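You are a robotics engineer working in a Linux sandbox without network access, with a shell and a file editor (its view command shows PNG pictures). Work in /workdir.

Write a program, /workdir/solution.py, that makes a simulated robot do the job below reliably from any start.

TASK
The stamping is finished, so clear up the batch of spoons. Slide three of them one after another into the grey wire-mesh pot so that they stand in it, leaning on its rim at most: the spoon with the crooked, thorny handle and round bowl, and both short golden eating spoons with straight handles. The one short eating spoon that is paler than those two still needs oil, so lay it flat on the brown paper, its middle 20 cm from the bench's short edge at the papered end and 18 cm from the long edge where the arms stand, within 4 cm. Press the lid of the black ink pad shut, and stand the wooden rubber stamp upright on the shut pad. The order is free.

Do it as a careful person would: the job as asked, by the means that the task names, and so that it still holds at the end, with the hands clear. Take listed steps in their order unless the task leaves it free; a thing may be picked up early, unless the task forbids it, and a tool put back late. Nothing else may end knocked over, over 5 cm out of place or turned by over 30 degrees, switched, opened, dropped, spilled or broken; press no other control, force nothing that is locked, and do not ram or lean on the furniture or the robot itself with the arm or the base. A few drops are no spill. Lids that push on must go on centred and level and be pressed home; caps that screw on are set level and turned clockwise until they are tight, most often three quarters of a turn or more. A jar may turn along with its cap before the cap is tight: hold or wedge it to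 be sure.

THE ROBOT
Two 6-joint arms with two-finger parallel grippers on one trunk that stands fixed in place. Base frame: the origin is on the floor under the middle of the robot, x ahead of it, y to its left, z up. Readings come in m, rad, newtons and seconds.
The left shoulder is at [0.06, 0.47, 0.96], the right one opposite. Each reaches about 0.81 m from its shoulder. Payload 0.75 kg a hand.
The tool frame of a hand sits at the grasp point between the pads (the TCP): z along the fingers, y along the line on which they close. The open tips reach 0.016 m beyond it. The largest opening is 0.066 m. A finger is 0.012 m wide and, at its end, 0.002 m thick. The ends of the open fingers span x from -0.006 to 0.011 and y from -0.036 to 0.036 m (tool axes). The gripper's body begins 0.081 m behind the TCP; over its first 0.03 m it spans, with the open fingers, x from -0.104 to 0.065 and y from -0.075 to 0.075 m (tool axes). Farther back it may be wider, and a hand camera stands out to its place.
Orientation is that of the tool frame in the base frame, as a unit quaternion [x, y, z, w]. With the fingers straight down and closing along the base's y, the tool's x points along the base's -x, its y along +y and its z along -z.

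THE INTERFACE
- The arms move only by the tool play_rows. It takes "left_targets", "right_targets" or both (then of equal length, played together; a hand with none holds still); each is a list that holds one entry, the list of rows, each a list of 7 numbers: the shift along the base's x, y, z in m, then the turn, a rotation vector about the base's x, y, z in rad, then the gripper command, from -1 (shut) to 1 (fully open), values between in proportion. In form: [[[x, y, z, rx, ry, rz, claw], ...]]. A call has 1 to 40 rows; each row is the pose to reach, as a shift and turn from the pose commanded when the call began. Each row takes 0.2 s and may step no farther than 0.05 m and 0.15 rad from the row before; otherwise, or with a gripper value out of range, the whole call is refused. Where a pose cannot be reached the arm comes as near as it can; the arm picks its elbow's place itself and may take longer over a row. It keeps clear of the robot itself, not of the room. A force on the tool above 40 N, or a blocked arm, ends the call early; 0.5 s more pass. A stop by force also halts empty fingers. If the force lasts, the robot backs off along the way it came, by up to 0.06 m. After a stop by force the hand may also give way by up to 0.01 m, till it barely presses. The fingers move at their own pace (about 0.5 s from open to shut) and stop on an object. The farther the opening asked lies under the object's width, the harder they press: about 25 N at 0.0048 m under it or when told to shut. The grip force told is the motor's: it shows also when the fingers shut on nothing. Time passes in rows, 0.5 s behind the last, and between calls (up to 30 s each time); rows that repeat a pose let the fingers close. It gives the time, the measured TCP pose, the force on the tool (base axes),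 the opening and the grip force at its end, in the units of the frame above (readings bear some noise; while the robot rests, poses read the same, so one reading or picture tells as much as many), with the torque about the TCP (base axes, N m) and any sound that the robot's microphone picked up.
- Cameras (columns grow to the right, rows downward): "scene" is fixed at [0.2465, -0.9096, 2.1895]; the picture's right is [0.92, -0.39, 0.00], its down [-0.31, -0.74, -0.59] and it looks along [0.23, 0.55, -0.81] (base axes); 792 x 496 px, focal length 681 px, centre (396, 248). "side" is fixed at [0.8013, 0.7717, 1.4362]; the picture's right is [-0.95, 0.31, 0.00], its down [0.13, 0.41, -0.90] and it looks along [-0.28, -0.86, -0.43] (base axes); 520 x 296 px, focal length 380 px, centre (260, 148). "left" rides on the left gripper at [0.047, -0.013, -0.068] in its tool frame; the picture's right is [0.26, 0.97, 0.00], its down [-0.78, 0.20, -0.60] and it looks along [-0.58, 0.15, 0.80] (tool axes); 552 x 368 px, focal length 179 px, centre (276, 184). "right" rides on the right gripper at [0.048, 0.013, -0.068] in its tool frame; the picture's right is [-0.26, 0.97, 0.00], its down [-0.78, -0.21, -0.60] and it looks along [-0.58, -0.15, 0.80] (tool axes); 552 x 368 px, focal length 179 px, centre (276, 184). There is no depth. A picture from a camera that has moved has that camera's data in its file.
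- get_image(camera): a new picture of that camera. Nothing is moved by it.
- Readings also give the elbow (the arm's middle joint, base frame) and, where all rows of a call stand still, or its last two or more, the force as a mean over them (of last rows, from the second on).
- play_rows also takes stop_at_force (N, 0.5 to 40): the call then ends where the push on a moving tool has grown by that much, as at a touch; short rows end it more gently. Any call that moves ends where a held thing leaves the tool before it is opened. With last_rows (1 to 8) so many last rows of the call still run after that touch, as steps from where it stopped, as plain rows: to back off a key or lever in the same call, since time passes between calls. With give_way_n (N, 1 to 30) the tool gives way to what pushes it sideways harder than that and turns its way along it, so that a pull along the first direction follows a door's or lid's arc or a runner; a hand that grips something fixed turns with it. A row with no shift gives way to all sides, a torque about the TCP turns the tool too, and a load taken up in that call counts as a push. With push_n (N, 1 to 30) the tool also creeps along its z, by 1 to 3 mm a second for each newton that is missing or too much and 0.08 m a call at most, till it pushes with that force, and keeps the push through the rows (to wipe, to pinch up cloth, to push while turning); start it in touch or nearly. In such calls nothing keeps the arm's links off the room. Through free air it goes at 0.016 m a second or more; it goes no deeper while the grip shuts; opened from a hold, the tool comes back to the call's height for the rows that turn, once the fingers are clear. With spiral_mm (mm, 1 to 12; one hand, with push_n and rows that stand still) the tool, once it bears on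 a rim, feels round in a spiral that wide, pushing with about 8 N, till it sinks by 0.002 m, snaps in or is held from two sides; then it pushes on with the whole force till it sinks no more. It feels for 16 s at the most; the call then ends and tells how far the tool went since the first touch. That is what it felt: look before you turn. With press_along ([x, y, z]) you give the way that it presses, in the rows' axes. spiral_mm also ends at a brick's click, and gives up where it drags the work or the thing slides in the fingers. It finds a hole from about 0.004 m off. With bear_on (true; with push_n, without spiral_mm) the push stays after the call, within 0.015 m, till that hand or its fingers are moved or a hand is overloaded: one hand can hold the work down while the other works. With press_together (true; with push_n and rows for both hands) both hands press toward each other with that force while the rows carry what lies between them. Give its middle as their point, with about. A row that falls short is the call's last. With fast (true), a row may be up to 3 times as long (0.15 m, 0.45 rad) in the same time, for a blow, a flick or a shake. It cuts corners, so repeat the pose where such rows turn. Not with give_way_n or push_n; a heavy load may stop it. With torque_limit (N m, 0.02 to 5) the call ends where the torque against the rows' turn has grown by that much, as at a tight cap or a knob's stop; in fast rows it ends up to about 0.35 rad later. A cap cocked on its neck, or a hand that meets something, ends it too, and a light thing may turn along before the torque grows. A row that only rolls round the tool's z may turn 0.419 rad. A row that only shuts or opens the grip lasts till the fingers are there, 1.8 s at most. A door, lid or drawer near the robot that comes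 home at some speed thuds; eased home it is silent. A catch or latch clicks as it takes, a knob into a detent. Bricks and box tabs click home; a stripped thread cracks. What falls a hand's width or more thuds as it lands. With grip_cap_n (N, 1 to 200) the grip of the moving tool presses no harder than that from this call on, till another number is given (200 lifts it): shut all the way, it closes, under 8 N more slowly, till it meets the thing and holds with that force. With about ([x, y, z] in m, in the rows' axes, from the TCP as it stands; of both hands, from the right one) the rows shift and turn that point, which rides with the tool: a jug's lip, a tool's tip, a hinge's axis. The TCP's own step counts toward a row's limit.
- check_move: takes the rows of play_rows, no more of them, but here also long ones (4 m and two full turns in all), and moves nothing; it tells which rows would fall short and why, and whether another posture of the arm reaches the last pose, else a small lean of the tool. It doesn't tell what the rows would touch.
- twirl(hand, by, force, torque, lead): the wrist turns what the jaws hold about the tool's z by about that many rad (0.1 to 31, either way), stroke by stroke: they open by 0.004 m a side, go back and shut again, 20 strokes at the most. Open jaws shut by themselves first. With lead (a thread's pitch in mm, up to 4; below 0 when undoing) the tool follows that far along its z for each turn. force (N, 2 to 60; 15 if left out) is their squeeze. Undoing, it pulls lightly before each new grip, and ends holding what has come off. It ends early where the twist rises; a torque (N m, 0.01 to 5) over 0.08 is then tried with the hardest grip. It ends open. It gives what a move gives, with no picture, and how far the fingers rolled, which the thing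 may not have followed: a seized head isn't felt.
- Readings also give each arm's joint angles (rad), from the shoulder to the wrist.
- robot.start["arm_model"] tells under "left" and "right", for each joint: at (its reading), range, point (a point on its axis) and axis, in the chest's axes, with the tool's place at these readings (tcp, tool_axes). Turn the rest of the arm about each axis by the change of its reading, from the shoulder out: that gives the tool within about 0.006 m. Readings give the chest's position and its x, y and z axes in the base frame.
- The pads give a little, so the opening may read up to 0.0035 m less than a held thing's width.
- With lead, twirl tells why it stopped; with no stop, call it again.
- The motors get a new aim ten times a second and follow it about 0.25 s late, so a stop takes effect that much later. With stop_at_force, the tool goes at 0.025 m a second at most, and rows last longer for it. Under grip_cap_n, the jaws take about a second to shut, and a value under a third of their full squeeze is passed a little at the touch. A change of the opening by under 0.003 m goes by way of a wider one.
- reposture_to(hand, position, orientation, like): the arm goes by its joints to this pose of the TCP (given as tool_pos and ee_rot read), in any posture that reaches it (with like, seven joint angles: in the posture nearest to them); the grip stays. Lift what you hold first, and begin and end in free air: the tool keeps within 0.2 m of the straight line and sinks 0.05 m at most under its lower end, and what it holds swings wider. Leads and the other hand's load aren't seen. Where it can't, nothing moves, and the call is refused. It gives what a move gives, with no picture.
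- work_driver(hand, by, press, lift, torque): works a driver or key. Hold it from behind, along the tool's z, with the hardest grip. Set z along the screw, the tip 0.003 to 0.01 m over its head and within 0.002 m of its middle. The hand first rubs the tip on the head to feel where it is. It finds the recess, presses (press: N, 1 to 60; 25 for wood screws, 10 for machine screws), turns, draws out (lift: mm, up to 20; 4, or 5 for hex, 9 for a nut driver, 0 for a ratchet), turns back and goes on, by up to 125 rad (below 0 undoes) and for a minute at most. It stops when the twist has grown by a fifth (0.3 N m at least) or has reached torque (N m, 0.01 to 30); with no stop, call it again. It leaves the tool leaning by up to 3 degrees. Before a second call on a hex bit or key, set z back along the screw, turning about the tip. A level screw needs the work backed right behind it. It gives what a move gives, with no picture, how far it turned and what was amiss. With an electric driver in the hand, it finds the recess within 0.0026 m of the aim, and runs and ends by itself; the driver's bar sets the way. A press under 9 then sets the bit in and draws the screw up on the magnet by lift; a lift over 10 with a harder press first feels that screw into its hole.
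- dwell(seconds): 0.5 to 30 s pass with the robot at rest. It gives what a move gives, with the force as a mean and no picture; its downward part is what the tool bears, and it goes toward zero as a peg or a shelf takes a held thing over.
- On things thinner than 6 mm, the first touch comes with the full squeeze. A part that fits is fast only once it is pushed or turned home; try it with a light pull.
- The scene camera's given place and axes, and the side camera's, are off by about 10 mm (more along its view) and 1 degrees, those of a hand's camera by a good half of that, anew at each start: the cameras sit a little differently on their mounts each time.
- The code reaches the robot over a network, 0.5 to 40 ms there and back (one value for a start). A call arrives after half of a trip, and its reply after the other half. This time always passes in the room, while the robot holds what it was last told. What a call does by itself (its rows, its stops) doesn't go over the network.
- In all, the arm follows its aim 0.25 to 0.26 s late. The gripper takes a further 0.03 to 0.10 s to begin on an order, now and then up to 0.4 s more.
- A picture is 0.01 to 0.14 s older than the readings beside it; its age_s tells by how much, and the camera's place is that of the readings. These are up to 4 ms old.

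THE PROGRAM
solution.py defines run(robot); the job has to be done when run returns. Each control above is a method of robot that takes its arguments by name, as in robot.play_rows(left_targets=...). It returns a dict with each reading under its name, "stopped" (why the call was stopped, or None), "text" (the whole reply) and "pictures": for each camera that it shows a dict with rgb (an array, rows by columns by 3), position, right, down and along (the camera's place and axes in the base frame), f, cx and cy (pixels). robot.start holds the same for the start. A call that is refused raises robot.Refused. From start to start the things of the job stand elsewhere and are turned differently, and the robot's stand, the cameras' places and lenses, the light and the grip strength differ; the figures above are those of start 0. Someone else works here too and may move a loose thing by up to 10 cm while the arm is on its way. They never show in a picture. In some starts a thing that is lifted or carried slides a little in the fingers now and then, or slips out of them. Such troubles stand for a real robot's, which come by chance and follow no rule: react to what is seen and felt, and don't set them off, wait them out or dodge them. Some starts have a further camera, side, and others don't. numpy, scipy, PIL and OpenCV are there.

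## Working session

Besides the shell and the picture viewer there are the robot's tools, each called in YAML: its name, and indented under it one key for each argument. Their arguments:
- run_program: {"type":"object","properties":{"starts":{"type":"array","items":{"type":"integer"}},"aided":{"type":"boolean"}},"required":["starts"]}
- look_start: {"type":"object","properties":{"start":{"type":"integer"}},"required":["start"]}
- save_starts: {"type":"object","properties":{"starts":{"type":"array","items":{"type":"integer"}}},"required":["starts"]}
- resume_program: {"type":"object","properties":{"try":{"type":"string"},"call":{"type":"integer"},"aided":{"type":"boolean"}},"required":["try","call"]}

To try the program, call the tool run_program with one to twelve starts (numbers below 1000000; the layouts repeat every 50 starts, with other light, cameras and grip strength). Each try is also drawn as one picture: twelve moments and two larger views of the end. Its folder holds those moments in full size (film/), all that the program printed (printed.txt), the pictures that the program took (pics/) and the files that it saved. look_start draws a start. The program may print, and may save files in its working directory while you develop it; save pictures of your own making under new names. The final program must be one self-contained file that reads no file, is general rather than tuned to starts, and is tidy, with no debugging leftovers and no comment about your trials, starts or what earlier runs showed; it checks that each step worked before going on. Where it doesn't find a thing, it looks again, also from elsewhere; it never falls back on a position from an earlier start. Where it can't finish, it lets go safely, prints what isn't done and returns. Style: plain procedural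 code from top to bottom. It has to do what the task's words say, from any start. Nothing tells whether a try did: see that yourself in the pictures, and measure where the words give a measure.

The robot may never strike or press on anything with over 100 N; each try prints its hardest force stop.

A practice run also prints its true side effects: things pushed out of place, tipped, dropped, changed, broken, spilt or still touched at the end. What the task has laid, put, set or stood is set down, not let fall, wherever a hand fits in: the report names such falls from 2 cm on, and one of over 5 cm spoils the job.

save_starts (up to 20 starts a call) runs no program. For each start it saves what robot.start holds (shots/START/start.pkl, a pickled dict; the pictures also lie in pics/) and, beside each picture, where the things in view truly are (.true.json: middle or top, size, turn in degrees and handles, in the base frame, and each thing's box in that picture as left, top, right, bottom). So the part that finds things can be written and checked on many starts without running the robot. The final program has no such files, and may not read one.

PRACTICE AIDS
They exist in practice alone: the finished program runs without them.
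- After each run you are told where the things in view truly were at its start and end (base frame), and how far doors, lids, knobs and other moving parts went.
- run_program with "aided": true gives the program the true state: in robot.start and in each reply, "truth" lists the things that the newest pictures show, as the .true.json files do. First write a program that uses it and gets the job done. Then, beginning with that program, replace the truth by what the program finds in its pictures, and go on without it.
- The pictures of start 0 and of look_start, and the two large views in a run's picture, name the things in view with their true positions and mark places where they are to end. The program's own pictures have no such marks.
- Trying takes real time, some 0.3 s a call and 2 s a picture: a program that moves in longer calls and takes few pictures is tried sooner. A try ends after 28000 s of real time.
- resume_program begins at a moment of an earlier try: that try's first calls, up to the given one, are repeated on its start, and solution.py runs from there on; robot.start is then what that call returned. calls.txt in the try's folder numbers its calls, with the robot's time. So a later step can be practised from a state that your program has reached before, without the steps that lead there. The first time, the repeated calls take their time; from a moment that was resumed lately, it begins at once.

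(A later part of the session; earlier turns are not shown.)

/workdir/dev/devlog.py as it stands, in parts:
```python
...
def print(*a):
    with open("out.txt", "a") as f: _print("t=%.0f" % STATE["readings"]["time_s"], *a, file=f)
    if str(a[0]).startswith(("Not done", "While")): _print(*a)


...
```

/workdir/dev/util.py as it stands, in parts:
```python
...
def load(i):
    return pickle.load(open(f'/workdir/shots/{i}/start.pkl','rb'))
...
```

```bash
cd /workdir/dev && cat parts/70_main.py parts/35_survey.py parts/40_fit.py
```

```text
# ---------------------------------------------------------------- the job

GOALS = {"pad": "the ink pad is shut", "golden spoon": "one golden spoon stands in the pot",
         "other golden spoon": "the other golden spoon stands in the pot", "thorn spoon": "the thorny spoon stands in the pot",
         "pale spoon": "the pale spoon lies at its place on the paper", "stamp": "the stamp stands on the shut pad"}
MOST_TROUBLES, MOST_IN_A_ROW = 20, 6


def is_done(name):
    if not seen(name) or name in held_names():
        return False
    thing = WORLD[name]
    if name == "pad":
        return thing["lid"] < 0.12
    if name == "stamp":
        return is_done("pad") and on_pad(thing["place"]) and thing["axes"][2, 2] > 0.99
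    if name == "pale spoon":
        return length(thing["place"][:2] - STATE["corner"] - OILING_SPOT) < 0.03
    return seen("pot") and in_pot(thing)


def undone():
    return [name for name in GOALS if not is_done(name)]


def can_finish(name):
    """Whether the thing and the place where it goes are in sight and ready."""
    if name in ("pad", "pale spoon"):
        return seen(name)
    return seen(name) and (is_done("pad") if name == "stamp" else seen("pot"))


def plans(begun):
    """The plans for what may come next, best order first: what has been begun often already waits till last."""
    def turn_of(name):
        by_pot = length(WORLD[name]["place"] - WORLD["pot"]["place"]) if "golden" in name else 0
        return begun.count(name) // 3, list(GOALS).index(name.replace("other ", "")) + by_pot

    for name in sorted(filter(can_finish, undone()), key=turn_of):
        yield {"pad": plan_lid, "stamp": plan_stamp}.get(name, plan_spoon)(WORLD[name])
        if "spoon" in name and begun.count(name) < 3:
            yield plan_shift(WORLD[name])


def begin_next(begun):
    """Carry out the first plan that leaves ample room, or else the least cramped."""
    cramped = []
    for plan in plans(begun):
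        if plan["room"] >= AMPLE_ROOM / (1 + 2 * begun.count(plan["name"])):
            break
        cramped.append(plan)
    else:
        plan = max(cramped, key=lambda plan: plan["room"], default=None)
    if plan is None or plan["room"] < LEAST_ROOM:
        raise Trouble("what is left to do is out of sight or out of reach")
    begun.append(plan["name"])
    (shut_lid if plan["name"] == "pad" else pick_up)(plan)


def deliver(hand):
    """Take the held thing to its place; after repeated troubles, lay it aside for a fresh grasp."""
    held = ARM[hand]["held"]
    name = held["thing"]["name"]
    if held["aside"] or not can_finish(name) or STATE["troubles"] > held["troubles"] + 1:
        put_aside(hand)
    else:
        {"stamp": stand_on_pad, "pale spoon": lay_for_oiling}.get(name, slide_into_pot)(hand)


def work():
    """Look, do what is left, and look again, until a survey shows that all is done."""
    begun, progress = [], []
    while STATE["troubles"] < MOST_TROUBLES and len(begun) < 30 and progress.count(len(begun)) < MOST_IN_A_ROW:
        try:
            for hand in HANDS:
                withdraw(hand)
            find_things(survey() + STATE["doubts"][-6:])
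            if not undone():
                return
            while undone() and len(begun) < 30:
                if not held_names():
                    begin_next(begun)
                for hand in HANDS:
                    if ARM[hand]["held"]:
                        deliver(hand)
        except (Trouble, STATE["robot"].Refused) as trouble:
            print("Looking again:", trouble)
            STATE["troubles"] += 1
            progress.append(len(begun))


def clear_hands():
    """Set down what a hand still holds and take both hands away from the bench."""
    for hand in HANDS * 3:
        try:
            withdraw(hand)
            if ARM[hand]["held"]:
                put_aside(hand)
            rest(hand)
        except (Trouble, STATE["robot"].Refused) as trouble:
            print("While clearing the hands:", trouble)
            STATE["troubles"] += 1


def run(robot):
    STATE["robot"], STATE["readings"] = robot, robot.start
    set_up_arms(robot.start)
    work()
    clear_hands()
    for name in undone():
        print("Not done, or not seen to be done:", GOALS[name])
# ---------------------------------------------------------------- surveying

# Joint angles from which a hand sees the bench while all of the arm stays 0.25 m above it.
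SURVEY = {"right": np.array([(0.47, 0.34, 1.05, 0.55, 0.95, 1.89), (0.63, 0.52, 0.56, 0.46, 1.77, 0.69),
                             (1.08, 0.52, 0.53, -0.79, 2.02, -1.16), (0.57, 0.37, 0.78, -0.31, 1.69, -1.52)]),
          "left": np.array([(0.42, 0.07, 1.23, 0.32, 1.46, 0.88), (1.16, 0.53, 0.53, -0.29, 1.83, 0.78),
                            (0.38, 0.42, 0.76, -0.28, 1.52, -1.98), (0.53, 0.1, 1.19, -0.43, 1.81, -1.33)])}
REST = np.array([0.5, -0.46, 1.68, 0.0, 1.93, 0.0])


def take(camera):
    return make_view(camera, STATE["robot"].get_image(camera=camera)["pictures"][camera])


def placed(view):
    """The view with its camera's calibrated pose and its colours."""
    return with_colours(register(view) if view["camera"] in HANDS else place_view(view, STATE["scene fix"]))


def look(camera):
    return placed(take(camera))


def move_to(hand, goal):
    travel(hand, goal, None if ARM[hand]["held"] else OPEN_GAP)


def rest(*hands):
    for hand in hands:
        if abs(joints(hand) - REST).max() > 0.1:
            move_to(hand, REST)


def survey():
    """Look the bench over from well above it, from other places after each trouble; the first pictures calibrate."""
    random = np.random.default_rng(STATE["troubles"])
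    rest(*HANDS)
    views = []
    for hand in HANDS:
        for q in SURVEY[hand]:
            q = q + min(STATE["troubles"], 1) * random.uniform(-1, 1, 6) * (0.12, 0, 0, 0, 0, 0.4)
            if travel_room(hand, q, OPEN_GAP, thing_spheres()) > 0.02:
                move_to(hand, q)
                views.append(take(hand))
        rest(hand)
    scene = take("scene")
    if "map" in STATE:
        return [placed(view) for view in [scene] + views]
    for hand in HANDS:
        calibrate_mount(hand, [view for view in views if view["camera"] == hand])
    return [with_colours(view) for view in calibrate_arms(scene, views)]


# ---------------------------------------------------------------- fitting shapes to pictures

# A skin is a list of surface points with their normals. Where a normal stands square to the line of
# sight, the point lies on the outline, and the picture must show the thing's contrast across it.

def tube_skin(rows, turns):
    """The skin of a tube along x; rows hold x, the middle's y and z, half the width and half the height."""
    way = ring(1, 0, turns)[:, :2]
    skin = []
    for a, b in zip(rows, rows[1:]):
        normal = np.c_[way @ (a - b)[1:3] + length(a[3:] * way) - length(b[3:] * way), (b[0] - a[0]) * way]
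        count = int(length(b - a) / 0.011) + 1
        for share in (np.arange(count) + 0.5) / count:
            row = a + share * (b - a)
            across = row[1:3] + row[3:] ** 2 * way / length(row[3:] * way)[:, None]
            skin.append(np.c_[np.full(turns, row[0]), across, normal / length(normal)[:, None]])
    return np.vstack(skin)


def spoon_skin(kind):
    x, low, high = OUTLINE[kind].T
    under, over = edges_at(PROFILE[kind], x)
    rows = np.c_[x, (low + high) / 2, (under + over) / 2, (high - low) / 2, (over - under) / 2]
    caps = rows[[0, -1]] * (1, 1, 1, 0.1, 0.1) + np.outer((-1, 1), (0.0005, 0, 0, 0, 0))
    return tube_skin(np.vstack([caps[0], rows, caps[1]]), 8)


def round_skin(profile, turns):
    """The skin of an upright round thing; its profile holds heights and radii in mm."""
    return tube_skin(np.array([(z, 0, 0, r, r) for z, r in profile]) / 1000, turns)[:, [1, 2, 0, 4, 5, 3]]


def box_skin(low, high):
    skin = []
    for axis in range(3):
        count = int((high[axis] - low[axis]) / 0.014) + 1
        for normal in np.roll(ring(1, 0, 12) @ rot_z(np.pi / 12), axis + 1, 1):
            points = np.tile(np.where(normal > 0, high, low), (count, 1))
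            points[:, axis] = low[axis] + (np.arange(count) + 0.5) / count * (high[axis] - low[axis])
            skin.append(np.c_[points, np.tile(normal, (count, 1))])
    return np.vstack(skin)


def pad_skin(angle):
    lid = box_skin((-LID_LENGTH, -PAD_HALF[1] - 0.001, 0.002), (0, PAD_HALF[1] + 0.001, SHUT_HEIGHT - HINGE[2]))
    lid = np.c_[HINGE + lid[:, :3] @ rot_y(angle).T, lid[:, 3:] @ rot_y(angle).T]
    return np.vstack([box_skin((*-PAD_HALF, 0.001), (*PAD_HALF, 0.011)), lid])


SKIN = {
    "eating spoon": spoon_skin("eating spoon"),
    "thorn spoon": spoon_skin("thorn spoon"),
    "pot": round_skin([(0, 36), (0.5, 38), (2, 39.3), (4, 39.5), (94, 39.5), (96, 40), (97.5, 39), (98, 37)], 20),
    "stamp": np.vstack([box_skin((-0.03, -0.0115, 0.003), (0.03, 0.0115, 0.017)), round_skin(
        [(20, 8), (32, 8), (45, 11.5), (57, 15.3), (63, 16), (69, 14.6), (74, 10.8), (77, 6), (78, 1)], 12)]),
}


def skin_of(thing):
    return pad_skin(thing["lid"]) if thing["kind"] == "pad" else SKIN[thing["kind"]]


# Colours are brightness, yellowness and redness, all logarithmic. Per kind: how they mix to its contrast.
COLOURS = np.array([(1 / 3, 1 / 3, 1 / 3), (0.5, 0.5, -1), (1, -1, 0)], np.float32).T
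CONTRAST = {"eating spoon": (3, 5, 0), "thorn spoon": (2, 5, 0), "lifted spoon": (0.5, 6, 0), "pot": (-1.5, -6, 0),
            "stamp": (0, 2, 6), "pad": (-1.2, 0, 0)}


def blot_out(view, balls):
    """Mark what these spheres hide in a view as out of sight."""
    depth = ((balls[:, :3] - view["place"]) @ view["axes"])[:, 2]
    pixels = project(view, balls[:, :3])
    hidden = np.zeros(view["rgb"].shape[:2], np.uint8)
    for pixel, radius in zip(pixels[depth > 0.03], (view["f"] * balls[:, 3] / np.maximum(depth, 0.03))[depth > 0.03]):
        cv2.circle(hidden, (int(pixel[0]), int(pixel[1])), int(radius + 1), 1, -1)
    colours = view["colours"].copy()
    colours[hidden > 0, 3] = 0
    return dict(view, colours=colours)


def with_colours(view):
    """Add the picture's colours to a view and, as a fourth layer, where no arm is in the way."""
    colours = np.log(blur(view["rgb"].astype(np.float32), 0.7) + 12) @ COLOURS
    clear = ~finger_mask(view) if view["camera"] in HANDS else np.ones(colours.shape[:2])
    view = dict(view, colours=np.dstack([colours, clear]).astype(np.float32))
    for hand, (q, gap) in view["arms"].items():
        if hand != view["camera"]:
            upper = np.linspace(ARM[hand]["shoulder"], arm_chain(hand, q)[0], 6)
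            view = blot_out(view, np.vstack([arm_spheres(hand, q + ARM[hand]["offset"], gap), spheres(upper, 0.05)]))
    return view


def outline_contrast(thing, places, axes, views, span):
    """Per pose: the summed contrast along the outlines in all views, and the sum of the weights in sight."""
    skin, slender = skin_of(thing), thing["kind"] in OUTLINE
    mix = CONTRAST["lifted spoon" if slender and places[0, 2] > BENCH_Z + 0.03 else thing["kind"]]
    turned = axes.transpose(0, 2, 1).astype(np.float32)
    points = places[:, None].astype(np.float32) + skin[:, :3].astype(np.float32) @ turned
    normals = skin[:, 3:].astype(np.float32) @ turned
    total, seen = np.zeros((2, len(places)))
    for view in views:
        rays = points - view["place"].astype(np.float32)
        distance = length(rays)
        facing = np.einsum("ijk,ijk->ij", rays, normals) / distance
        pose, point = np.nonzero(abs(facing) < 0.45)
        grain = distance[pose, point] / view["f"]
        step = np.maximum(span, 1.2 * grain)[:, None] * normals[pose, point]
        inner, outer = (sample(view["colours"], project(view, points[pose, point] + s)) for s in (-step, step))
        weight = (np.minimum(inner[:, 3], outer[:, 3]) > 0.99) * (1 - (facing[pose, point] / 0.45) ** 2)
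        weight /= 1 + (grain / 0.002) ** 2
        if slender:
            weight *= 1 - ((rays[pose, point] * turned[pose, 0]).sum(1) / distance[pose, point]) ** 2
        total += np.bincount(pose, weight * np.tanh((inner - outer)[:, :3] @ mix), len(places))
        seen += np.bincount(pose, weight, len(places))
    return total, seen


def score_of(thing, views, span=0.0025):
    """The mean contrast along the thing's outlines."""
    total, seen = outline_contrast(thing, thing["place"][None], thing["axes"][None], views, span)
    return total[0] / (seen[0] + 0.02 * len(skin_of(thing)))


def fit_skin(thing, poses, low, high, views, tries, span=0.0025):
    """The thing in that pose, out of poses(x) for x within a box, that fits best, with its score."""
    def worths(x):
        return np.concatenate([outline_contrast(thing, *poses(x[k:k + 500]), views, span)[0] for k in range(0, len(x), 500)])

    places, axes = poses(evolve(worths, low, high, tries, 2 * len(low) ** 2)[1][None])
    fit = dict(thing, place=places[0], axes=axes[0])
    return dict(fit, score=score_of(fit, views, span))


def turns(vectors):
    return Rotation.from_rotvec(vectors).as_matrix()


def fit_standing(thing, views, shift, turn, span=0.0025):
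    """The thing shifted and turned on its support so that it fits the views best, with that fit's score."""
    def poses(x):
        return thing["place"] + x * (1, 1, 0), turns(x * UP) @ thing["axes"]

    box = np.array([shift, shift, turn])
    return fit_skin(thing, poses, -box, box, views, 200, span)


def fit_propped(spoon, views):
    """A lying spoon that may rest on something with one end."""
    def poses(x):
        return spoon["place"] + x[:, :3], turns(x[:, 3:] @ spoon["axes"].T) @ spoon["axes"]

    box = np.array([0.006, 0.006, 0.012, 0.3, 0.15, 0.06])
    return fit_skin(spoon, poses, box * (-1, -1, -0.2, -1, -1, -1), box, views, 300)


def fit_lid(pad, views):
    angles = np.arange(0, np.pi, 0.035)
    totals = [outline_contrast(dict(pad, lid=angle), pad["place"][None], pad["axes"][None], views, 0.0025)[0][0]
              for angle in angles]
    fit = dict(pad, lid=angles[np.argmax(totals)])
    return dict(fit, score=score_of(fit, views))


# How far a thing may shift and turn in tool axes: as the fingers seat it, and if it slides in them.
SEATING = {"spoon": np.array([(0.006, 0.004, 0.005, 0.4, 0.16, 0.19), (0.03, 0.004, 0.013, 0.45, 0.8, 0.35)]),
           "stamp": np.array([(0.003, 0.003, 0.004, 0.04, 0.06, 0.12), (0.008, 0.004, 0.016, 0.15, 0.8, 0.4)])}


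def fit_in_hand(hand, views, slid):
    """The held thing where it fits the views best."""
    place, axes = tool_pose(hand)
    thing = in_hand(ARM[hand]["held"], place, axes)
    pivot = place + axes @ PINCH

    def poses(x):
        turn = turns(x[:, 3:] @ axes.T)
        return pivot + x[:, :3] @ axes.T + turn @ (thing["place"] - pivot), turn @ thing["axes"]

    box = SEATING[thing["kind"].split()[-1]][int(slid)]
    return fit_skin(thing, poses, -box, box, views, 3000 if slid else 600)


def fit_in_pot(spoon, views):
    """The spoon where it fits the views best with its handle's end in the pot and its stem within the rim."""
    for other in WORLD.values():
        if in_pot(other) and other["name"] != spoon["name"]:
            views = [blot_out(view, spheres_of(other)) for view in views]
    end = OUTLINE[spoon["kind"]][0]
    end = np.array([end[0], end[1:].mean(), SPOON_MIDDLE[spoon["kind"]]])

    def poses(x):
        foot, top = (v * 0.036 / np.maximum(length(v), 1)[:, None] for v in (x[:, :2], x[:, 2:4]))
        over = top - foot
        angles = np.c_[np.arctan2(over[:, 1], over[:, 0]), -np.arctan2(POT_HEIGHT - x[:, 4], length(over))]
        axes = Rotation.from_euler("ZYX", np.c_[angles, x[:, 5] - angles[:, 0]]).as_matrix()
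        return WORLD["pot"]["place"] + np.c_[foot, x[:, 4]] - axes @ end, axes

    low, high = [-1, -1, -1, -1, POT_FLOOR, -np.pi], [1, 1, 1, 1, 0.03, np.pi]
    return fit_skin(spoon, poses, low, high, views, 6000, 0.003)
```

```bash
cd /workdir/dev && cat parts/45_find.py; cat devlog.py drop.py tl.py show.py data.py
```

```text
# ---------------------------------------------------------------- finding the things

def mosaic(views):
    """The bench's colours from above, with each picture's brightness and tint evened out."""
    points = plane(GRID, 0.007)
    layers = np.array([sample(view["colours"], project(view, points)) for view in views])
    grains = np.array([length(points - view["place"]) ** 2 / (view["place"][2] - BENCH_Z) / view["f"] for view in views])
    weights = (layers[..., 3] > 0.99) / (1 + (grains / 0.0025) ** 4)
    merged = STATE.get("mosaic", np.zeros(GRID.shape[:2] + (3,)))
    for _ in range(2):
        for layer, weight in zip(layers, weights):
            sharp = weight > 0.05 * weight.max()
            bright = sharp & (layer[..., 0] >= np.median(layer[sharp, 0])) & (merged[..., 0] > -0.3)
            layer[..., :3] -= np.median((layer[..., :3] - merged)[bright], 0)
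        merged = (layers[..., :3] * weights[..., None]).sum(0) / (weights.sum(0)[..., None] + 1e-9)
    return merged.astype(np.float32)


def find_corner(colours):
    """Where the bench's near long edge meets its short edge at the right; the paper overhangs that edge."""
    wood = blur(np.clip(colours[..., 0], -0.5, -0.1) + 2 * np.clip(colours[..., 1], -0.15, -0.03), 1)

    def edge(band):
        """The first column from which on a band of the mosaic stays wooden."""
        return np.flatnonzero(np.r_[True, np.percentile(band, 70, 0) < -0.4]).max()

    middle = np.searchsorted(GRID[0, :, 1], 0)
    row = edge(wood[:200, middle - 100:middle + 100].T)
    column = edge(wood[row + 4:row + 120, :middle])
    column = edge(wood[row + 4:row + 20, :column + 15])
    return GRID[edge(wood[:row + 10, column + 25:column + 175].T), column] - CELL / 2


def in_work_area(points, beyond):
    offsets = points[..., :2] - STATE["corner"]
    return ((offsets > -0.01) & (offsets < WORK_AREA + beyond)).all(-1)


def find_bottle(views):
    """Where the tall oil bottle stands, by its black foot between its grey body and the bench."""
    places = plane(GRID[::2, ::2])[in_work_area(GRID[::2, ::2], 0.06)]
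    outward = ring(1, 0, 24)
    votes = np.zeros(len(places))
    for view in views:
        rays = view["place"] - places
        facing = np.maximum(rays @ outward.T / length(rays)[:, None] - 0.25, 0)
        bench, foot, body = (sample(view["colours"], project(view, places[:, None] + radius * outward + height * UP))
                             for radius, height in np.array([(0.009, 0), (0.001, 0.012), (0, 0.033)]) + (BOTTLE_RADIUS, 0))
        clear = bench[..., 3] * foot[..., 3] * body[..., 3] > 0.99
        votes += (facing * clear * np.tanh(2 * (np.minimum(bench, body) - foot)[..., 0])).sum(1)
    return places[votes.argmax()]


def footprint(kind, axes, half=60):
    """A mask of what the thing covers of the bench, on the grid."""
    if kind in OUTLINE:
        outline = np.vstack([OUTLINE[kind][:, [0, 1]], OUTLINE[kind][::-1, [0, 2]]])
    elif kind == "pot":
        outline = ring(POT_RADIUS, 0, 24)[:, :2]
    else:
        outline = np.array([(1, 1), (1, -1), (-1, -1), (-1, 1)]) * (PAD_HALF if kind == "pad" else (0.03, 0.012))
    cells = outline @ axes[:2, :2].T / CELL + half
    return cv2.fillPoly(np.zeros((2 * half + 1,) * 2, np.uint8), [np.int32(16 * cells[:, ::-1])], 1, shift=4)


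def candidates(kind, evidence, count, roll):
    """The things of a kind whose footprints best match the evidence; after a trouble, also farther out."""
    yaws = np.arange(0, {"pot": 0.01, "pad": np.pi, "stamp": np.pi}.get(kind, 2 * np.pi), 0.08)
    fits = []
    for yaw in yaws:
        inside = footprint(kind, rot_z(yaw) @ rot_x(roll)).astype(np.float32)
        rim = inside - blur(inside, 2.5)
        fits.append(cv2.filter2D(np.clip(evidence, -2.5, 2.5), -1, rim / abs(rim).sum()))
    fits = np.array(fits) * in_work_area(GRID, 0.12 * (STATE["troubles"] > 0))
    found = []
    for _ in range(count):
        k, i, j = np.unravel_index(fits.argmax(), fits.shape)
        found.append({"kind": kind, "place": on_bench(GRID[i, j], 0.019 * (roll > 0)), "axes": rot_z(yaws[k]) @ rot_x(roll)})
        fits[abs(wrap(yaws - yaws[k])) < 0.6, max(i - 11, 0):i + 12, max(j - 11, 0):j + 12] = 0
    return found


KINDS = {"pad": "pad", "pot": "pot", "stamp": "stamp", "thorn spoon": "thorn spoon", "golden spoon": "eating spoon",
         "other golden spoon": "eating spoon", "pale spoon": "eating spoon"}
LEAST_SCORE = {"pad": 0.2, "pot": 0.2, "stamp": 0.44, "thorn spoon": 0.42, "eating spoon": 0.42}
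LEAST_NEAR = {"pad": 0.15, "pot": 0.17, "stamp": 0.28, "thorn spoon": 0.45, "eating spoon": 0.45}     # in a close view
LEAST_LIFTED = 0.3


def on_pad(place):
    return "pad" in WORLD and (abs((place - WORLD["pad"]["place"]) @ WORLD["pad"]["axes"])[:2] < PAD_HALF).all()


def ways_to_lie(guess, views):
    """A candidate in each of the ways in which its kind may rest, roughly fitted."""
    def tipped(turn, shift):
        return dict(guess, place=carried(guess, shift), axes=guess["axes"] @ turn)

    if guess["kind"] == "pad":
        ways = [dict(guess, lid=0.0)] + [dict(tipped(rot_z(a), (0, 0, 0)), lid=1.75) for a in (0, np.pi)]
        return [fit_lid(fit_standing(way, views, 0.03, 0.3, 0.004), views) for way in ways]
    if guess["kind"] == "stamp":
        ways = [tipped(np.eye(3), (0, 0, SHUT_HEIGHT * on_pad(guess["place"])))]
        fallen = [tipped(rot_z(a) @ turn, rot_z(a) @ (0, 0.03, height)) for a in np.arange(4) * np.pi / 2
                  for turn, height in ((rot_x(1.5), 0.012), (rot_x(1.87) @ rot_z(np.pi / 2), 0.034))]
        return ways + [fit_standing(way, views, 0.03, 0.8, 0.004) for way in fallen if STATE["troubles"]]
    return [guess]


def search(kind, colours, views):
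    """Fits for the things of a kind that lie or stand in the work area. One seen before must differ from the backdrop."""
    evidence, before = (image @ np.array(CONTRAST[kind], np.float32) for image in (colours, STATE["mosaic"]))
    guesses = candidates(kind, evidence, {"eating spoon": 12, "pad": 3, "stamp": 3}.get(kind, 6), 0)
    if "backdrop" not in STATE:
        return [fit_standing(way, views, 0.012, 0.12) for guess in guesses for way in ways_to_lie(guess, views)]
    change = np.clip(np.minimum(evidence - before, evidence - blur(evidence, 12)), 0, 0.7)
    for roll in (0, np.pi) if kind == "thorn spoon" else (0,):
        guesses += candidates(kind, change, 14 if kind in OUTLINE else 2, roll)
    fits = [fit_standing(way, views, 0.012, 0.12) for guess in guesses for way in ways_to_lie(guess, views)]
    fits = [fit for fit in fits if score_of(fit, STATE["backdrop"]) < 0.6 * fit["score"] and fit["score"] > 0.18]
    return [fit_propped(fit, views) if kind in OUTLINE and fit["score"] < 0.55 else fit for fit in fits]


def distinct(fits, taken):
    """The fits that are good enough and share no place with a clearer one or with the things taken."""
    found = []
    for fit in sorted(fits, key=lambda fit: -fit["score"]):
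        own = spheres_of(fit)[:, :3]
        own = own[own[:, 2] < own[:, 2].min() + 0.012]
        shared = [(cdist(own, spheres_of(other)[:, :3]).min(1) < 0.012).mean() for other in found + taken]
        if fit["score"] > LEAST_SCORE[fit["kind"]] and max(shared, default=0) < 0.4:
            found.append(fit)
    return found


def yellowness(spoon, colours):
    points = carried(spoon, SPHERES[spoon["kind"]])
    return np.median(sample(colours, (points[:, 1::-1] - GRID[0, 0, ::-1]) / CELL + 0.5)[:, 1])


def may_be(name, fit, colours):
    """Whether a fit has the colour of the thing of that name."""
    if KINDS[name] != "eating spoon":
        return True
    return "golden from" in STATE and ("golden" in name) == (yellowness(fit, colours) > STATE["golden from"])


def note(name, fit):
    WORLD.setdefault(name, {}).update(fit, name=name, seen=True)


def seen(*names):
    return all(name in WORLD and WORLD[name]["seen"] for name in names)


def find_kind(kind, colours, views):
    """Find the things of a kind where they were, else anywhere on the bench, else in the pot."""
    names = [name for name in KINDS if KINDS[name] == kind and name not in held_names()]
    potted = [name for name in names if seen(name) and in_pot(WORLD[name])]
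    fits = []
    for thing in [WORLD[name] for name in names if name in WORLD]:
        fit = fit_in_pot(thing, views) if in_pot(thing) else fit_standing(thing, views, 0.02, 0.2)
        fit = fit_lid(fit, views) if kind == "pad" else fit
        if thing["seen"] and fit["score"] > 1.15 * (LEAST_LIFTED if in_pot(thing) else LEAST_SCORE[kind]):
            note(thing["name"], fit)
            names.remove(thing["name"])
        else:
            fits += [] if in_pot(thing) else [dict(fit, score=fit["score"] + 0.05)]
            thing["seen"] = False
    if not names:
        return

    checked = list(KINDS)[:list(KINDS).index(names[0])] + [name for name in KINDS if KINDS[name] == kind] + ["bottle"]
    taken = [WORLD[name] for name in checked if seen(name) and name not in held_names()]
    found = distinct(fits + search(kind, colours, views), taken)
    if kind == "eating spoon" and "golden from" not in STATE and len(found) >= 3:
        STATE["golden from"] = np.mean(sorted(yellowness(fit, colours) for fit in found[:3])[:2])
    for name in sorted(names, key=lambda name: name in potted):
        fitting = [k for k, fit in enumerate(found) if may_be(name, fit, colours)]
        if fitting and (name not in potted or found[fitting[0]]["score"] > 0.55):
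            note(name, found.pop(fitting[0]))
        elif kind in OUTLINE and name in WORLD and name != "pale spoon" and seen("pot"):
            fit = fit_in_pot(WORLD[name], views)
            if fit["score"] > LEAST_LIFTED or name in potted:
                note(name, fit if fit["score"] > LEAST_LIFTED else {})


def find_things(views):
    """Find all things anew. Those not found count as unseen, but are still steered clear of."""
    colours = mosaic(views)
    if "mosaic" not in STATE:
        STATE["mosaic"], STATE["corner"] = colours, find_corner(colours)
        note("clutter", {"kind": "clutter", "place": on_bench(STATE["corner"]), "axes": np.eye(3)})
        note("bottle", {"kind": "bottle", "place": find_bottle(views), "axes": np.eye(3)})
    for kind in dict.fromkeys(KINDS.values()):
        find_kind(kind, colours, views)
    if "backdrop" not in STATE and seen(*KINDS):
        STATE["backdrop"] = [blot_out(view, thing_spheres("bottle", "clutter") + (0, 0, 0, 0.015)) for view in views]


def confirm(thing, fit, least, views):
    """Take a fit over if it is clear; else keep its pictures for the next search."""
    if fit["score"] < least:
        STATE["doubts"] += views
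        thing["seen"] = False
        raise Trouble("the %s is not seen where it should be" % thing["name"])
    note(thing["name"], fit)


def stays_put(thing, views):
    fit = fit_standing(thing, views, 0.025, 0.3)
    return fit["score"] > LEAST_NEAR[thing["kind"]] and length(fit["place"] - thing["place"]) < 0.018


def refind(thing, views):
    """Fit a standing thing anew near where it was; what stands in the pot goes with it."""
    before = thing["place"]
    confirm(thing, fit_standing(thing, views, 0.025, 0.3), LEAST_NEAR[thing["kind"]], views)
    for spoon in WORLD.values():
        if thing["kind"] == "pot" and in_pot(spoon):
            spoon["place"] = spoon["place"] + thing["place"] - before


def refind_held(hand, views):
    """See how the held thing now sits in the fingers."""
    steady, slid = fit_in_hand(hand, views, False), fit_in_hand(hand, views, True)
    fit = slid if slid["score"] > steady["score"] + 0.07 else steady
    if fit["score"] < LEAST_LIFTED:
        raise Trouble("the %s is not seen in the %s hand" % (fit["name"], hand))
    ARM[hand]["held"].update(hold_of(fit, *tool_pose(hand)), thing=WORLD[fit["name"]])


def refind_in_pot(spoon, views):
    """Check that the spoon stands in the pot, and see how the others in there have shifted."""
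    confirm(spoon, fit_in_pot(spoon, views), LEAST_LIFTED, views)
    for other in WORLD.values():
        if in_pot(other) and other is not spoon:
            fit = fit_in_pot(other, views)
            if fit["score"] > LEAST_LIFTED:
                other.update(fit)




# ---- dev: logging
import pickle, copy, traceback, time
LOG, MOVES = [], []
_print = print
def print(*a):
    with open("out.txt", "a") as f: _print("t=%.0f" % STATE["readings"]["time_s"], *a, file=f)
    if str(a[0]).startswith(("Not done", "While")): _print(*a)


def take(camera):
    r = STATE["robot"].get_image(camera=camera)
    v = make_view(camera, r["pictures"][camera])
    LOG.append({"view": v, "truth": r.get("truth"), "time": STATE["readings"]["time_s"], "offset": ARM[camera]["offset"].copy() if camera in HANDS else None,
                "joints": {h: read_joints(h) for h in HANDS}, "gaps": {h: finger_gap(h) for h in HANDS},
                "offsets": {h: ARM[h]["offset"].copy() for h in HANDS}, "world": copy.deepcopy(WORLD), "held": {h: copy.deepcopy(ARM[h]["held"]) for h in HANDS},
                "stack": [f.name for f in traceback.extract_stack()][-6:-1]})
    return v


TRUE = {"thorn spoon": "round thorn spoon", "pale spoon": "sanded eating spoon", "golden spoon": "finished eating spoon", "other golden spoon": "finished eating spoon", "pot": "brush pot", "pad": "ink pad", "stamp": "rubber stamp"}
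CEN = {'eating spoon': .006, 'thorn spoon': .009, 'stamp': .039, 'pot': .049, 'pad': .007}
def cmp(f, n):
    mid = carried(f, (0, 0, CEN[f['kind']]))
    c = [t for l in LOG[-n:] for t in l['truth'] or [] if t['name'] == TRUE[f['name']] and 'centre' in t]
    head = '%s %.2f' % (f['name'][:4], f['score'])
    if not c: return head + '?'
    t = min(c, key=lambda t: length(t['centre'] - mid))
    return head + '[%.0f %.0f %.0f' % tuple((mid - t['centre']) * 1000) + (' t%.0f/%d]' % (np.degrees(np.arccos(np.clip(f['axes'][2, 2], -1, 1))), t['tilt']) if t['tilt'] or f['axes'][2, 2] < .999 else ']')


_find_things, _confirm, _refind_held, _plans, _search, _fit_in_pot, _let_go, _choose, _run = find_things, confirm, refind_held, plans, distinct, fit_in_pot, let_go, choose, run
def find_things(views):
    _find_things(views)
    print("FOUND", *[cmp(t, 9) + ("" if t["seen"] else "UNSEEN") for k, t in WORLD.items() if k in TRUE], "lid", WORLD.get("pad", {}).get("lid"))
def distinct(fits, taken):
    r = _search(fits, taken)
    if "backdrop" in STATE or r and len(r) > (3 if r[0]["kind"] == "eating spoon" else 1): print("  many", [(f["kind"][:4], round(float(f["score"]), 2), f["place"][:2].round(2).tolist()) for f in r[:4]])
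    return r
def confirm(thing, fit, least, views):
    print("  fit", cmp(fit, len(views)))
    _confirm(thing, fit, least, views)
def refind_held(hand, views):
    before = ARM[hand]["held"].copy()
    _refind_held(hand, views)
    f = in_hand(ARM[hand]["held"], *tool_pose(hand))
    print("  held", cmp(dict(f, score=HELD[-1]), 3), np.round(HELD[-2:], 2), "moved %.0f mm %.0f deg gap %.0f" % (1000 * length(before["place"] - ARM[hand]["held"]["place"]), np.degrees(length(turn_between(before["axes"], ARM[hand]["held"]["axes"]))), 1000 * finger_gap(hand)))
HELD = []
_fit_in_hand = fit_in_hand
def fit_in_hand(*a):
    f = _fit_in_hand(*a); HELD.append(f["score"]); return f
def plans(begun):
    for p in _plans(begun):
        print("PLAN", p["name"], p["hand"], "aside" if p.get("aside") else "", "room %.0f" % (1000 * p["room"]), np.round(p["choice"], 2))
        yield p
def fit_in_pot(spoon, views):
    f = _fit_in_pot(spoon, views); print("    inpot", cmp(f, len(views))); return f
_follow, _stays_put = follow, stays_put
def follow(hand, path, touching=False):
    _follow(hand, path, touching)
    if path:
        miss = tool_pose(hand)[0] - forward(hand, path[-1])[0]
        MOVES.append((STATE["readings"]["time_s"], hand, miss, ARM[hand]["sag"], [f.name for f in traceback.extract_stack()][-4:-1], finger_gap(hand), STATE["readings"].get("truth")))
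        if length(miss) > 0.02: print("  miss", np.round(1000 * miss), MOVES[-1][4])
def stays_put(thing, views):
    print("  fit", cmp(fit_standing(thing, views, 0.025, 0.3), len(views)), "stays")
    return _stays_put(thing, views)
MOST_TROUBLES, MOST_IN_A_ROW = 8, 3
def run(robot):
    try: _run(robot)
    finally: pickle.dump((LOG, ARM, {k: v for k, v in STATE.items() if k not in ("robot", "readings", "doubts", "backdrop")}), open("log.pkl", "wb")); pickle.dump(MOVES, open("moves.pkl", "wb"))


# ---- dev: drop things on purpose; ONLY limits the job
import os
RND = np.random.default_rng(int.from_bytes(os.urandom(4), "little"))
DROPPED = {}
for k in list(GOALS):
    if k not in ONLY: GOALS.pop(k)
_follow2 = follow
def follow(hand, path, touching=False):
    held = ARM[hand]["held"]
    if held and traceback.extract_stack()[-2].name == "travel" and traceback.extract_stack()[-3].name != "move_to" and DROPPED.get(held["thing"]["name"], 0) < DROPS:
        DROPPED[held["thing"]["name"]] = DROPPED.get(held["thing"]["name"], 0) + 1
        k = RND.integers(2, len(path) - 3)
        _follow2(hand, path[:k])
        print("DROP", held["thing"]["name"], k, len(path), np.round(tool_pose(hand)[0], 2))
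        ARM[hand]["grip"] = 0.6
        _follow2(hand, path[k:k + 3])
        ARM[hand]["grip"] = -1.0
        _follow2(hand, path[k + 3:] * 1)
        return
    _follow2(hand, path, touching)
"""timeline of true poses: tl.py RUN NAME t0 t1"""
from data import *
import sys
LOG=use(sys.argv[1]); last=None; t0,t1=map(float,sys.argv[3:5]); prev=0
for i,l in enumerate(LOG):
    c=[(t['centre'],t['yaw'],t['tilt']) for t in l['truth'] if sys.argv[2] in t['name'] and 'centre' in t and 'lid' not in t['name']]
    if c and t0<=l['time']<=t1 and c!=last: print('#%d t=%.0f (prev %.0f)'%(i,l['time'],prev),l['stack'][-2],c); last=c
    if c: prev=l['time']
from util import *
import sys
def logof(run): return pickle.load(open(f'/workdir/runs/{run}/log.pkl','rb'))
if __name__=='__main__':
    LOG,ARM,STATE=logof(sys.argv[1])
    if len(sys.argv)==2:
        for i,l in enumerate(LOG): print(i,'%.0f'%l['time'],l['view']['camera'],l['stack'][-2],[h for h in l['held'] if l['held'][h]],end=' | ')
    else:
        I=list(map(int,sys.argv[2:])); sheet([LOG[i]['view']['rgb'] for i in I],2,'/tmp/a.png',I)
from show import *
import sol as S, glob
def use(run):
    LOG,ARM,STATE=logof(run); S.ARM.update(ARM); S.STATE.pop('mosaic',0); S.STATE.update(STATE); return LOG
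def placed(l,reg=True):
    v=l['view']; c=v['camera']; v['arms']={h:(l['joints'][h],l['gaps'][h]) for h in S.HANDS}
    for h in S.HANDS: S.ARM[h]['offset']=l['offsets'][h] if abs(l['offsets'][h]).max()>0 else S.ARM[h]['usual offset']
    if c=='scene': return S.with_colours(S.place_view(v,S.STATE['scene fix']))
    S.ARM[c]['offset']=l['offset'] if abs(l['offset']).max()>0 else S.ARM[c]['usual offset']
    return S.with_colours(S.register(v) if reg else S.place_view(v,S.ARM[c]['offset']))
def runs(pat): return sorted(os.path.basename(os.path.dirname(f)) for f in glob.glob(f'/workdir/runs/{pat}/log.pkl'))
def survey(run):
    f=f'/tmp/sv_{run}.pkl'; LOG=use(run)
    if not os.path.exists(f): pickle.dump([placed(l) for l in LOG[:9]],open(f,'wb'))
    T={}
    for l in LOG[:9]:
        for t in l['truth']: T[t['name'],tuple(t.get('centre',t.get('top')))]=t
    return pickle.load(open(f,'rb')),list(T.values())
```

```bash
cd /workdir/dev && cat parts/20_camera.py; cat ../runs/024_start19/out.txt
```

```text
# ---------------------------------------------------------------- cameras

CELL = 0.002                    # the grid on which pictures of the bench top are compared
GRID = np.stack(np.meshgrid(np.arange(0.16, 0.96, CELL), np.arange(-0.56, 0.68, CELL), indexing="ij"), -1)


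def make_view(camera, picture):
    """A picture with its camera's data and the arms' readings."""
    axes = np.array([picture["right"], picture["down"], picture["along"]], float).T
    view = {"camera": camera, "rgb": np.ascontiguousarray(picture["rgb"][..., :3]), "f": picture["f"],
            "centre": np.array([picture["cx"], picture["cy"]]), "place": np.array(picture["position"], float),
            "axes": Rotation.from_matrix(axes).as_matrix(),
            "arms": {hand: (read_joints(hand), finger_gap(hand)) for hand in HANDS}}
    if camera in HANDS:
        view["joints"], view["gap"] = view["arms"][camera]
    return view


def place_view(view, correction):
    """The view with its camera where the joint offsets, or the fixed camera's shift and turn, put it."""
    if view["camera"] in HANDS:
        place, axes = forward(view["camera"], view["joints"] + correction)
        mount_place, mount_axes = ARM[view["camera"]]["mount"]
        return dict(view, place=place + axes @ mount_place, axes=axes @ mount_axes)
    return dict(view, **shifted(STATE["scene given"], correction))


def shifted(camera, change):
    return {"place": camera["place"] + change[:3], "axes": rot_vec(change[3:]) @ camera["axes"]}


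def project(view, points):
    """Pixel coordinates of points; those behind the camera land far outside the picture."""
    local = (points - view["place"]) @ view["axes"]
    depth = local[..., 2:]
    return np.where(depth > 0.005, view["centre"] + view["f"] * local[..., :2] / np.maximum(depth, 0.005), -9e3)


def back_project(view, pixels, z=BENCH_Z):
    rays = np.c_[(pixels - view["centre"]) / view["f"], np.ones(len(pixels))] @ view["axes"].T
    return view["place"] + rays * ((z - view["place"][2]) / rays[:, 2:])


def sample(image, pixels):
    """Interpolated values of an image at pixel coordinates of any shape; zero outside it."""
    flat = (pixels.reshape(-1, 2) - 0.5).astype(np.float32)
    block = np.zeros((-(-len(flat) // 1024) * 1024, 2), np.float32)
    block[:len(flat)] = flat
    values = cv2.remap(image, block.reshape(-1, 1024, 2), None, cv2.INTER_LINEAR)
    return values.reshape(len(block), -1)[:len(flat)].reshape(pixels.shape[:-1] + image.shape[2:])


def blur(image, sigma):
    return cv2.GaussianBlur(image, (0, 0), sigma)


def grow(mask, size):
    return cv2.dilate(mask.astype(np.uint8), np.ones((size, size), np.uint8)) > 0


def plane(cells, height=0.0):
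    return np.dstack([cells, np.full(cells.shape[:2], BENCH_Z + height)])


# ---------------------------------------------------------------- calibration

def finger_edges(gap):
    """The fingers' outer, end and inner edges that a hand's camera sees, as pairs of tool points."""
    edges = []
    for side in (-1, 1):
        y = side * gap / 2
        near, far = (0.0085, y, 0.0162), (-0.0012, y, 0.0162)
        three = [((0.0085, y + side * 0.0022, 0.0162), (0.0148, y + side * 0.0147, -0.0138)),
                 (far, near), ((-0.0187, y + side * 0.0047, -0.0338), far)]
        edges += [edge[::side] for edge in three]
    return np.array(edges)


def edge_normals(ends):
    along = ends[..., 1, :] - ends[..., 0, :]
    return np.stack([along[..., 1], -along[..., 0]], -1) / length(along)[..., None]


def calibrate_mount(hand, views):
    """Find where the camera sits on the hand from the outline of the open fingers."""
    place, axes = forward(hand, views[0]["joints"])
    given = dict(views[0], place=axes.T @ (views[0]["place"] - place), axes=axes.T @ views[0]["axes"])
    grey = np.max([view["rgb"].mean(2) for view in views], 0).astype(np.float32)
    edges = finger_edges(views[0]["gap"])
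    which = np.repeat(np.arange(6), [14, 3, 14] * 2)
    share = np.concatenate([np.linspace(0.15, 0.85, n) for n in [14, 3, 14] * 2])[:, None]
    points = edges[which, 0] * (1 - share) + edges[which, 1] * share

    outward = edge_normals(project(given, edges))[which]
    shifts = np.array(list(itertools.product(np.arange(-0.018, 0.019, 0.0015), repeat=3)))
    pixels = project(given, points - shifts[:, None])
    soft = np.clip(blur(grey, 1.5), 40, 100)
    contrast = (sample(soft, pixels + 3 * outward) - sample(soft, pixels - 3 * outward)).mean(1)
    change = np.r_[shifts[contrast.argmax()], 0, 0, 0]

    for reach in (6, 3):
        camera = dict(given, **shifted(given, change))
        outward = edge_normals(project(camera, edges))[which][:, None]
        across = project(camera, points)[:, None] + np.arange(-reach, reach, 0.25)[:, None] * outward
        step = sample(grey, across + 0.75 * outward) - sample(grey, across - 0.75 * outward)
        found = across[np.arange(len(points)), step.argmax(1)]

        def misses(x):
            ends = project(dict(given, **shifted(given, x)), edges)
            return ((found - ends[which, 0]) * edge_normals(ends)[which]).sum(1, keepdims=True)

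        change = robust_fit(misses, change, 0, np.repeat([0.01, 0.007], 3), (4, 2, 1, 1, 0.6, 0.6))
    if np.median(abs(misses(change))) > 1:
        raise Trouble("the fingers of the %s hand were not found in its pictures" % hand)
    mount = shifted(given, change)
    ARM[hand]["mount"] = mount["place"], mount["axes"]


def finger_mask(view):
    """Where in a hand's picture its own fingers are."""
    mount_place, mount_axes = ARM[view["camera"]]["mount"]
    ends = project(dict(view, place=mount_place, axes=mount_axes), finger_edges(view["gap"]))
    wedges = np.zeros(view["rgb"].shape[:2], np.uint8)
    for side, three in zip((-1, 1), (ends[:3], ends[3:])):
        outer, _, inner = three[:, ::side]
        corners = [outer[0] + 12 * (outer[1] - outer[0]), outer[0], inner[1], inner[1] + 12 * (inner[0] - inner[1])]
        cv2.fillPoly(wedges, [np.int32(corners)], 1)
    below = np.arange(len(wedges))[:, None] > ends[..., 1].min() + 25
    soft = blur(view["rgb"].astype(np.float32), 1)
    black = (view["rgb"].max(2) < 90) & (soft[..., 0] < 1.3 * soft[..., 2] + 6)
    return grow(wedges, 7) | grow(black & below & grow(wedges, 91), 5)


def bench_texture(view):
    """The fine pattern of the bench top on the grid, and how far each cell can be trusted."""
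    points = plane(GRID)
    pixels = project(view, points)
    height = view["place"][2] - BENCH_Z
    grey = np.log(view["rgb"].astype(np.float32).mean(2) + 8)
    grey = blur(grey, np.clip(0.4 * CELL * view["f"] / height, 0.3, 1.5))
    usable = ~grow(view["rgb"].max(2) < 65, 5)
    if view["camera"] in HANDS:
        usable &= ~finger_mask(view)
    distance = length(points - view["place"])
    seen = ((sample(usable.astype(np.float32), pixels) > 0.99) & (distance < 2.6 * height)).astype(np.float32)
    flat = sample(grey, pixels) * seen
    fine, coarse = (blur(flat, s) / (blur(seen, s) + 1e-4) for s in (0.8, 4))
    footprint = distance ** 2 / height / view["f"]
    return np.tanh((fine - coarse) / 0.04) * seen, seen / (1 + (footprint / 0.003) ** 2).astype(np.float32)


def match_patches(texture, reference, reach, half, stride):
    """Pairs of places on the grid at which two textures show the same patch of bench."""
    (pattern, trust), (other, other_trust) = texture, reference
    size = 2 * half + 1
    shared = cv2.blur(((trust > 0) & grow(other_trust > 0, reach)).astype(np.float32), (size, size)) > 0.9
    padded = np.pad(other, reach + half)
    here, there = [], []
    for i, j in np.argwhere(shared[half:-half:stride, half:-half:stride]) * stride + half:
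        patch = pattern[i - half:i + half + 1, j - half:j + half + 1]
        fit = cv2.matchTemplate(padded[i:i + size + 2 * reach, j:j + size + 2 * reach], patch, cv2.TM_CCOEFF_NORMED)
        a, b = np.unravel_index(fit.argmax(), fit.shape)
        if fit[a, b] > 0.45 and 0 < min(a, b) and max(a, b) < 2 * reach:
            lines = fit[a - 1:a + 2, b], fit[a, b - 1:b + 2]
            part = [(v[0] - v[2]) / min(2 * (v[0] - 2 * v[1] + v[2]), -1e-6) for v in lines]
            here.append(GRID[i, j])
            there.append(GRID[i, j] + (np.array([a, b]) + part - reach) * CELL)
    lift = np.full((len(here), 1), BENCH_Z)
    return np.c_[np.reshape(here, (-1, 2)), lift], np.c_[np.reshape(there, (-1, 2)), lift]


def consistent(here, there):
    """Those pairs of places that agree on one mapping of the bench's plane."""
    if len(here) >= 12:
        agree = cv2.findHomography(here[:, :2], there[:, :2], cv2.RANSAC, 0.003, maxIters=5000)[1]
        if agree is not None and agree.sum() >= 12:
            return here[agree.ravel() > 0], there[agree.ravel() > 0]
    return here[:0], there[:0]


OFFSET_SPREAD = np.array([0.01, 0.012, 0.02, 0.025, 0.035, 0.04])    # how far off the joints' readings may be
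PLAY = np.array([0.002, 0.002, 0.003, 0.005, 0.005, 0.005])             # and how much that varies between poses


def calibrate_arms(scene, hand_views):
    """Find the joint offsets of both arms and the fixed camera's true pose, and map the bench top."""
    STATE["scene given"] = {"place": scene["place"], "axes": scene["axes"]}
    views = [scene] + hand_views
    spread = np.r_[OFFSET_SPREAD, OFFSET_SPREAD, [0.012] * 3, [0.015] * 3, np.tile(PLAY, len(hand_views))]
    fix = np.zeros(len(spread))

    def placed(x):
        x = x.reshape(-1, 6)
        return [place_view(scene, x[2])] + [place_view(view, x[HANDS.index(view["camera"])] + play)
                                            for view, play in zip(hand_views, x[3:])]

    def misses(x):
        now = placed(x)
        return np.vstack([back_project(now[i], a) - back_project(now[j], b) for i, a, j, b in links])[:, :2]

    for reach, half, stride, scales in ((40, 14, 14, (0.05, 0.02, 0.01, 0.005, 0.003)),
                                        (6, 12, 12, (0.005, 0.003, 0.002)), (3, 10, 10, (0.002, 0.0015, 0.001))):
        now = placed(fix)
        textures = [bench_texture(view) for view in now]
        links = []
        for j, i in itertools.combinations(range(len(views)), 2):
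            here, there = consistent(*match_patches(textures[i], textures[j], reach, half, stride))
            few = slice(None, None, len(here) // 60 + 1)
            if len(here):
                links.append((i, project(now[i], here[few]), j, project(now[j], there[few])))
        for hand in HANDS:
            if sum(len(a) for i, a, _, _ in links if views[i]["camera"] == hand) < 50:
                raise Trouble("the %s hand could not be calibrated on the bench top" % hand)
        fix = robust_fit(misses, fix, 0, spread, scales)
    for hand, offset in zip(HANDS, fix.reshape(-1, 6)):
        ARM[hand]["offset"] = ARM[hand]["usual offset"] = offset
    STATE["scene fix"] = fix[12:18]
    views = placed(fix)
    patterns, trusts = np.array([bench_texture(view) for view in views]).transpose(1, 0, 2, 3)
    STATE["map"] = (patterns * trusts).sum(0) / (trusts.sum(0) + 0.2), trusts.sum(0)
    return views


def register(view):
    """Line a hand's picture up with the bench map, which also trims that arm's offsets where it now is."""
    arm = ARM[view["camera"]]
    view = place_view(view, arm["offset"])
    here, there = consistent(*match_patches(bench_texture(view), STATE["map"], 4, 9, 6))
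    if len(here) >= 25:
        pixels = project(view, here)
        arm["offset"] = robust_fit(lambda x: (back_project(place_view(view, x), pixels) - there)[:, :2],
                                   arm["offset"], arm["usual offset"], PLAY, (0.003, 0.002, 0.0015))
    return place_view(view, arm["offset"])


t=49 FOUND pad 0.53[-3 3 0] pot 0.43[-2 2 0] stam 0.60[-3 2 0] thor 0.56[-2 4 0] gold 0.76[-0 2 0] othe 0.60[-3 3 0] pale 0.70[-0 2 0] lid 1.7500000000000002
t=49 PLAN pad left  room 6 [-0.02  2.38  0.09 -2.2 ]
t=82   fit pad 0.15[12 -3 0]
t=92 Looking again: the left arm cannot reach its goal
t=138   many [('pad', 0.4, [0.5, 0.17])]
t=138   many [('eati', 0.62, [0.53, 0.08])]
t=138 FOUND pad 0.40[-3 3 0] pot 0.43[-3 3 0] stam 0.67[-3 2 0] thor 0.55[-2 5 0 t0/1] gold 0.74[-2 3 0] othe 0.62[-3 4 -1 t0/6] pale 0.67[-1 3 0] lid 3.115
t=138 PLAN pad left  room -6 [0.01 0.08 0.13 0.33]
t=138 Looking again: what is left to do is out of sight or out of reach
t=211 FOUND pad 0.43[-3 3 0] pot 0.41[-3 3 0] stam 0.59[-3 3 0] thor 0.51[-2 6 0 t0/1] gold 0.74[-2 3 0] othe 0.53[-2 4 -1 t0/6] pale 0.68[-1 3 0] lid 3.115
t=211 PLAN pad left  room -7 [ 0.01 -0.14  0.02  3.14]
t=211 Looking again: what is left to do is out of sight or out of reach
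t=211 Not done, or not seen to be done: the ink pad is shut
t=211 Not done, or not seen to be done: the stamp stands on the shut pad
```

```bash
cd /workdir/dev && python3 show.py 024_start19 && echo && python3 show.py 024_start19 9 10 && python3 - <<'E'
import pickle, numpy as np
M=pickle.load(open('/workdir/runs/024_start19/moves.pkl','rb'))
for m in M:
    if 49<=m[0]<=100:
        tr=[(t['name'],t.get('centre'),t.get('yaw'),t.get('tilt')) for t in (m[6] or []) if 'ink' in t['name']]
        print('%.1f'%m[0],m[1],np.round(1000*m[2]),np.round(1000*m[3][:3]),m[4],round(m[5],4),tr)
E
```

```text
0 12 right work [] | 1 17 right work [] | 2 23 right work [] | 3 26 right work [] | 4 34 left work [] | 5 37 left work [] | 6 42 left work [] | 7 45 left work [] | 8 49 scene work [] | 9 82 left approach [] | 10 102 right work [] | 11 107 right work [] | 12 112 right work [] | 13 115 right work [] | 14 123 left work [] | 15 126 left work [] | 16 132 left work [] | 17 134 left work [] | 18 138 scene work [] | 19 174 right work [] | 20 179 right work [] | 21 185 right work [] | 22 188 right work [] | 23 195 left work [] | 24 198 left work [] | 25 203 left work [] | 26 206 left work [] | 27 211 scene work [] | 
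82.3 left [ 0. -0.  3.] [  2.  -2. -11.] ['approach', 'travel', 'follow'] 0.0331 [('ink pad lid', [0.535, 0.334, 0.924], None, None), ('ink pad', [0.539, 0.285, 0.887], 5.0, 0)]
83.9 left [ 0. -0. -5.] [ 1. -1. -6.] ['shut_lid', 'glide', 'follow'] 0.0 [('ink pad lid', [0.535, 0.334, 0.924], None, None), ('ink pad', [0.539, 0.285, 0.887], 5.0, 0)]
85.4 left [-1.  1.  7.] [  2.  -3. -13.] ['shut_lid', 'glide', 'follow'] 0.0 [('ink pad lid', [0.536, 0.331, 0.92], None, None), ('ink pad', [0.54, 0.274, 0.887], 4.0, 0)]
90.8 left [ 3. -1. -7.] [  2.  -3. -13.] ['begin_next', 'shut_lid', 'follow'] 0.0 [('ink pad lid', [0.552, 0.231, 0.888], None, None), ('ink pad', [0.517, 0.166, 0.887], -29.0, 0)]
91.7 left [ 2. -1. -8.] [  2.  -3. -13.] ['shut_lid', 'glide', 'follow'] 0.0 [('ink pad lid', [0.552, 0.23, 0.885], None, None), ('ink pad', [0.517, 0.165, 0.887], -28.0, 0)]
95.9 left [-3.  0.  1.] [ 3. -2. -6.] ['move_to', 'travel', 'follow'] 0.0655 [('ink pad lid', [0.513, 0.24, 0.883], None, None), ('ink pad', [0.502, 0.167, 0.887], -9.0, 0)]
```

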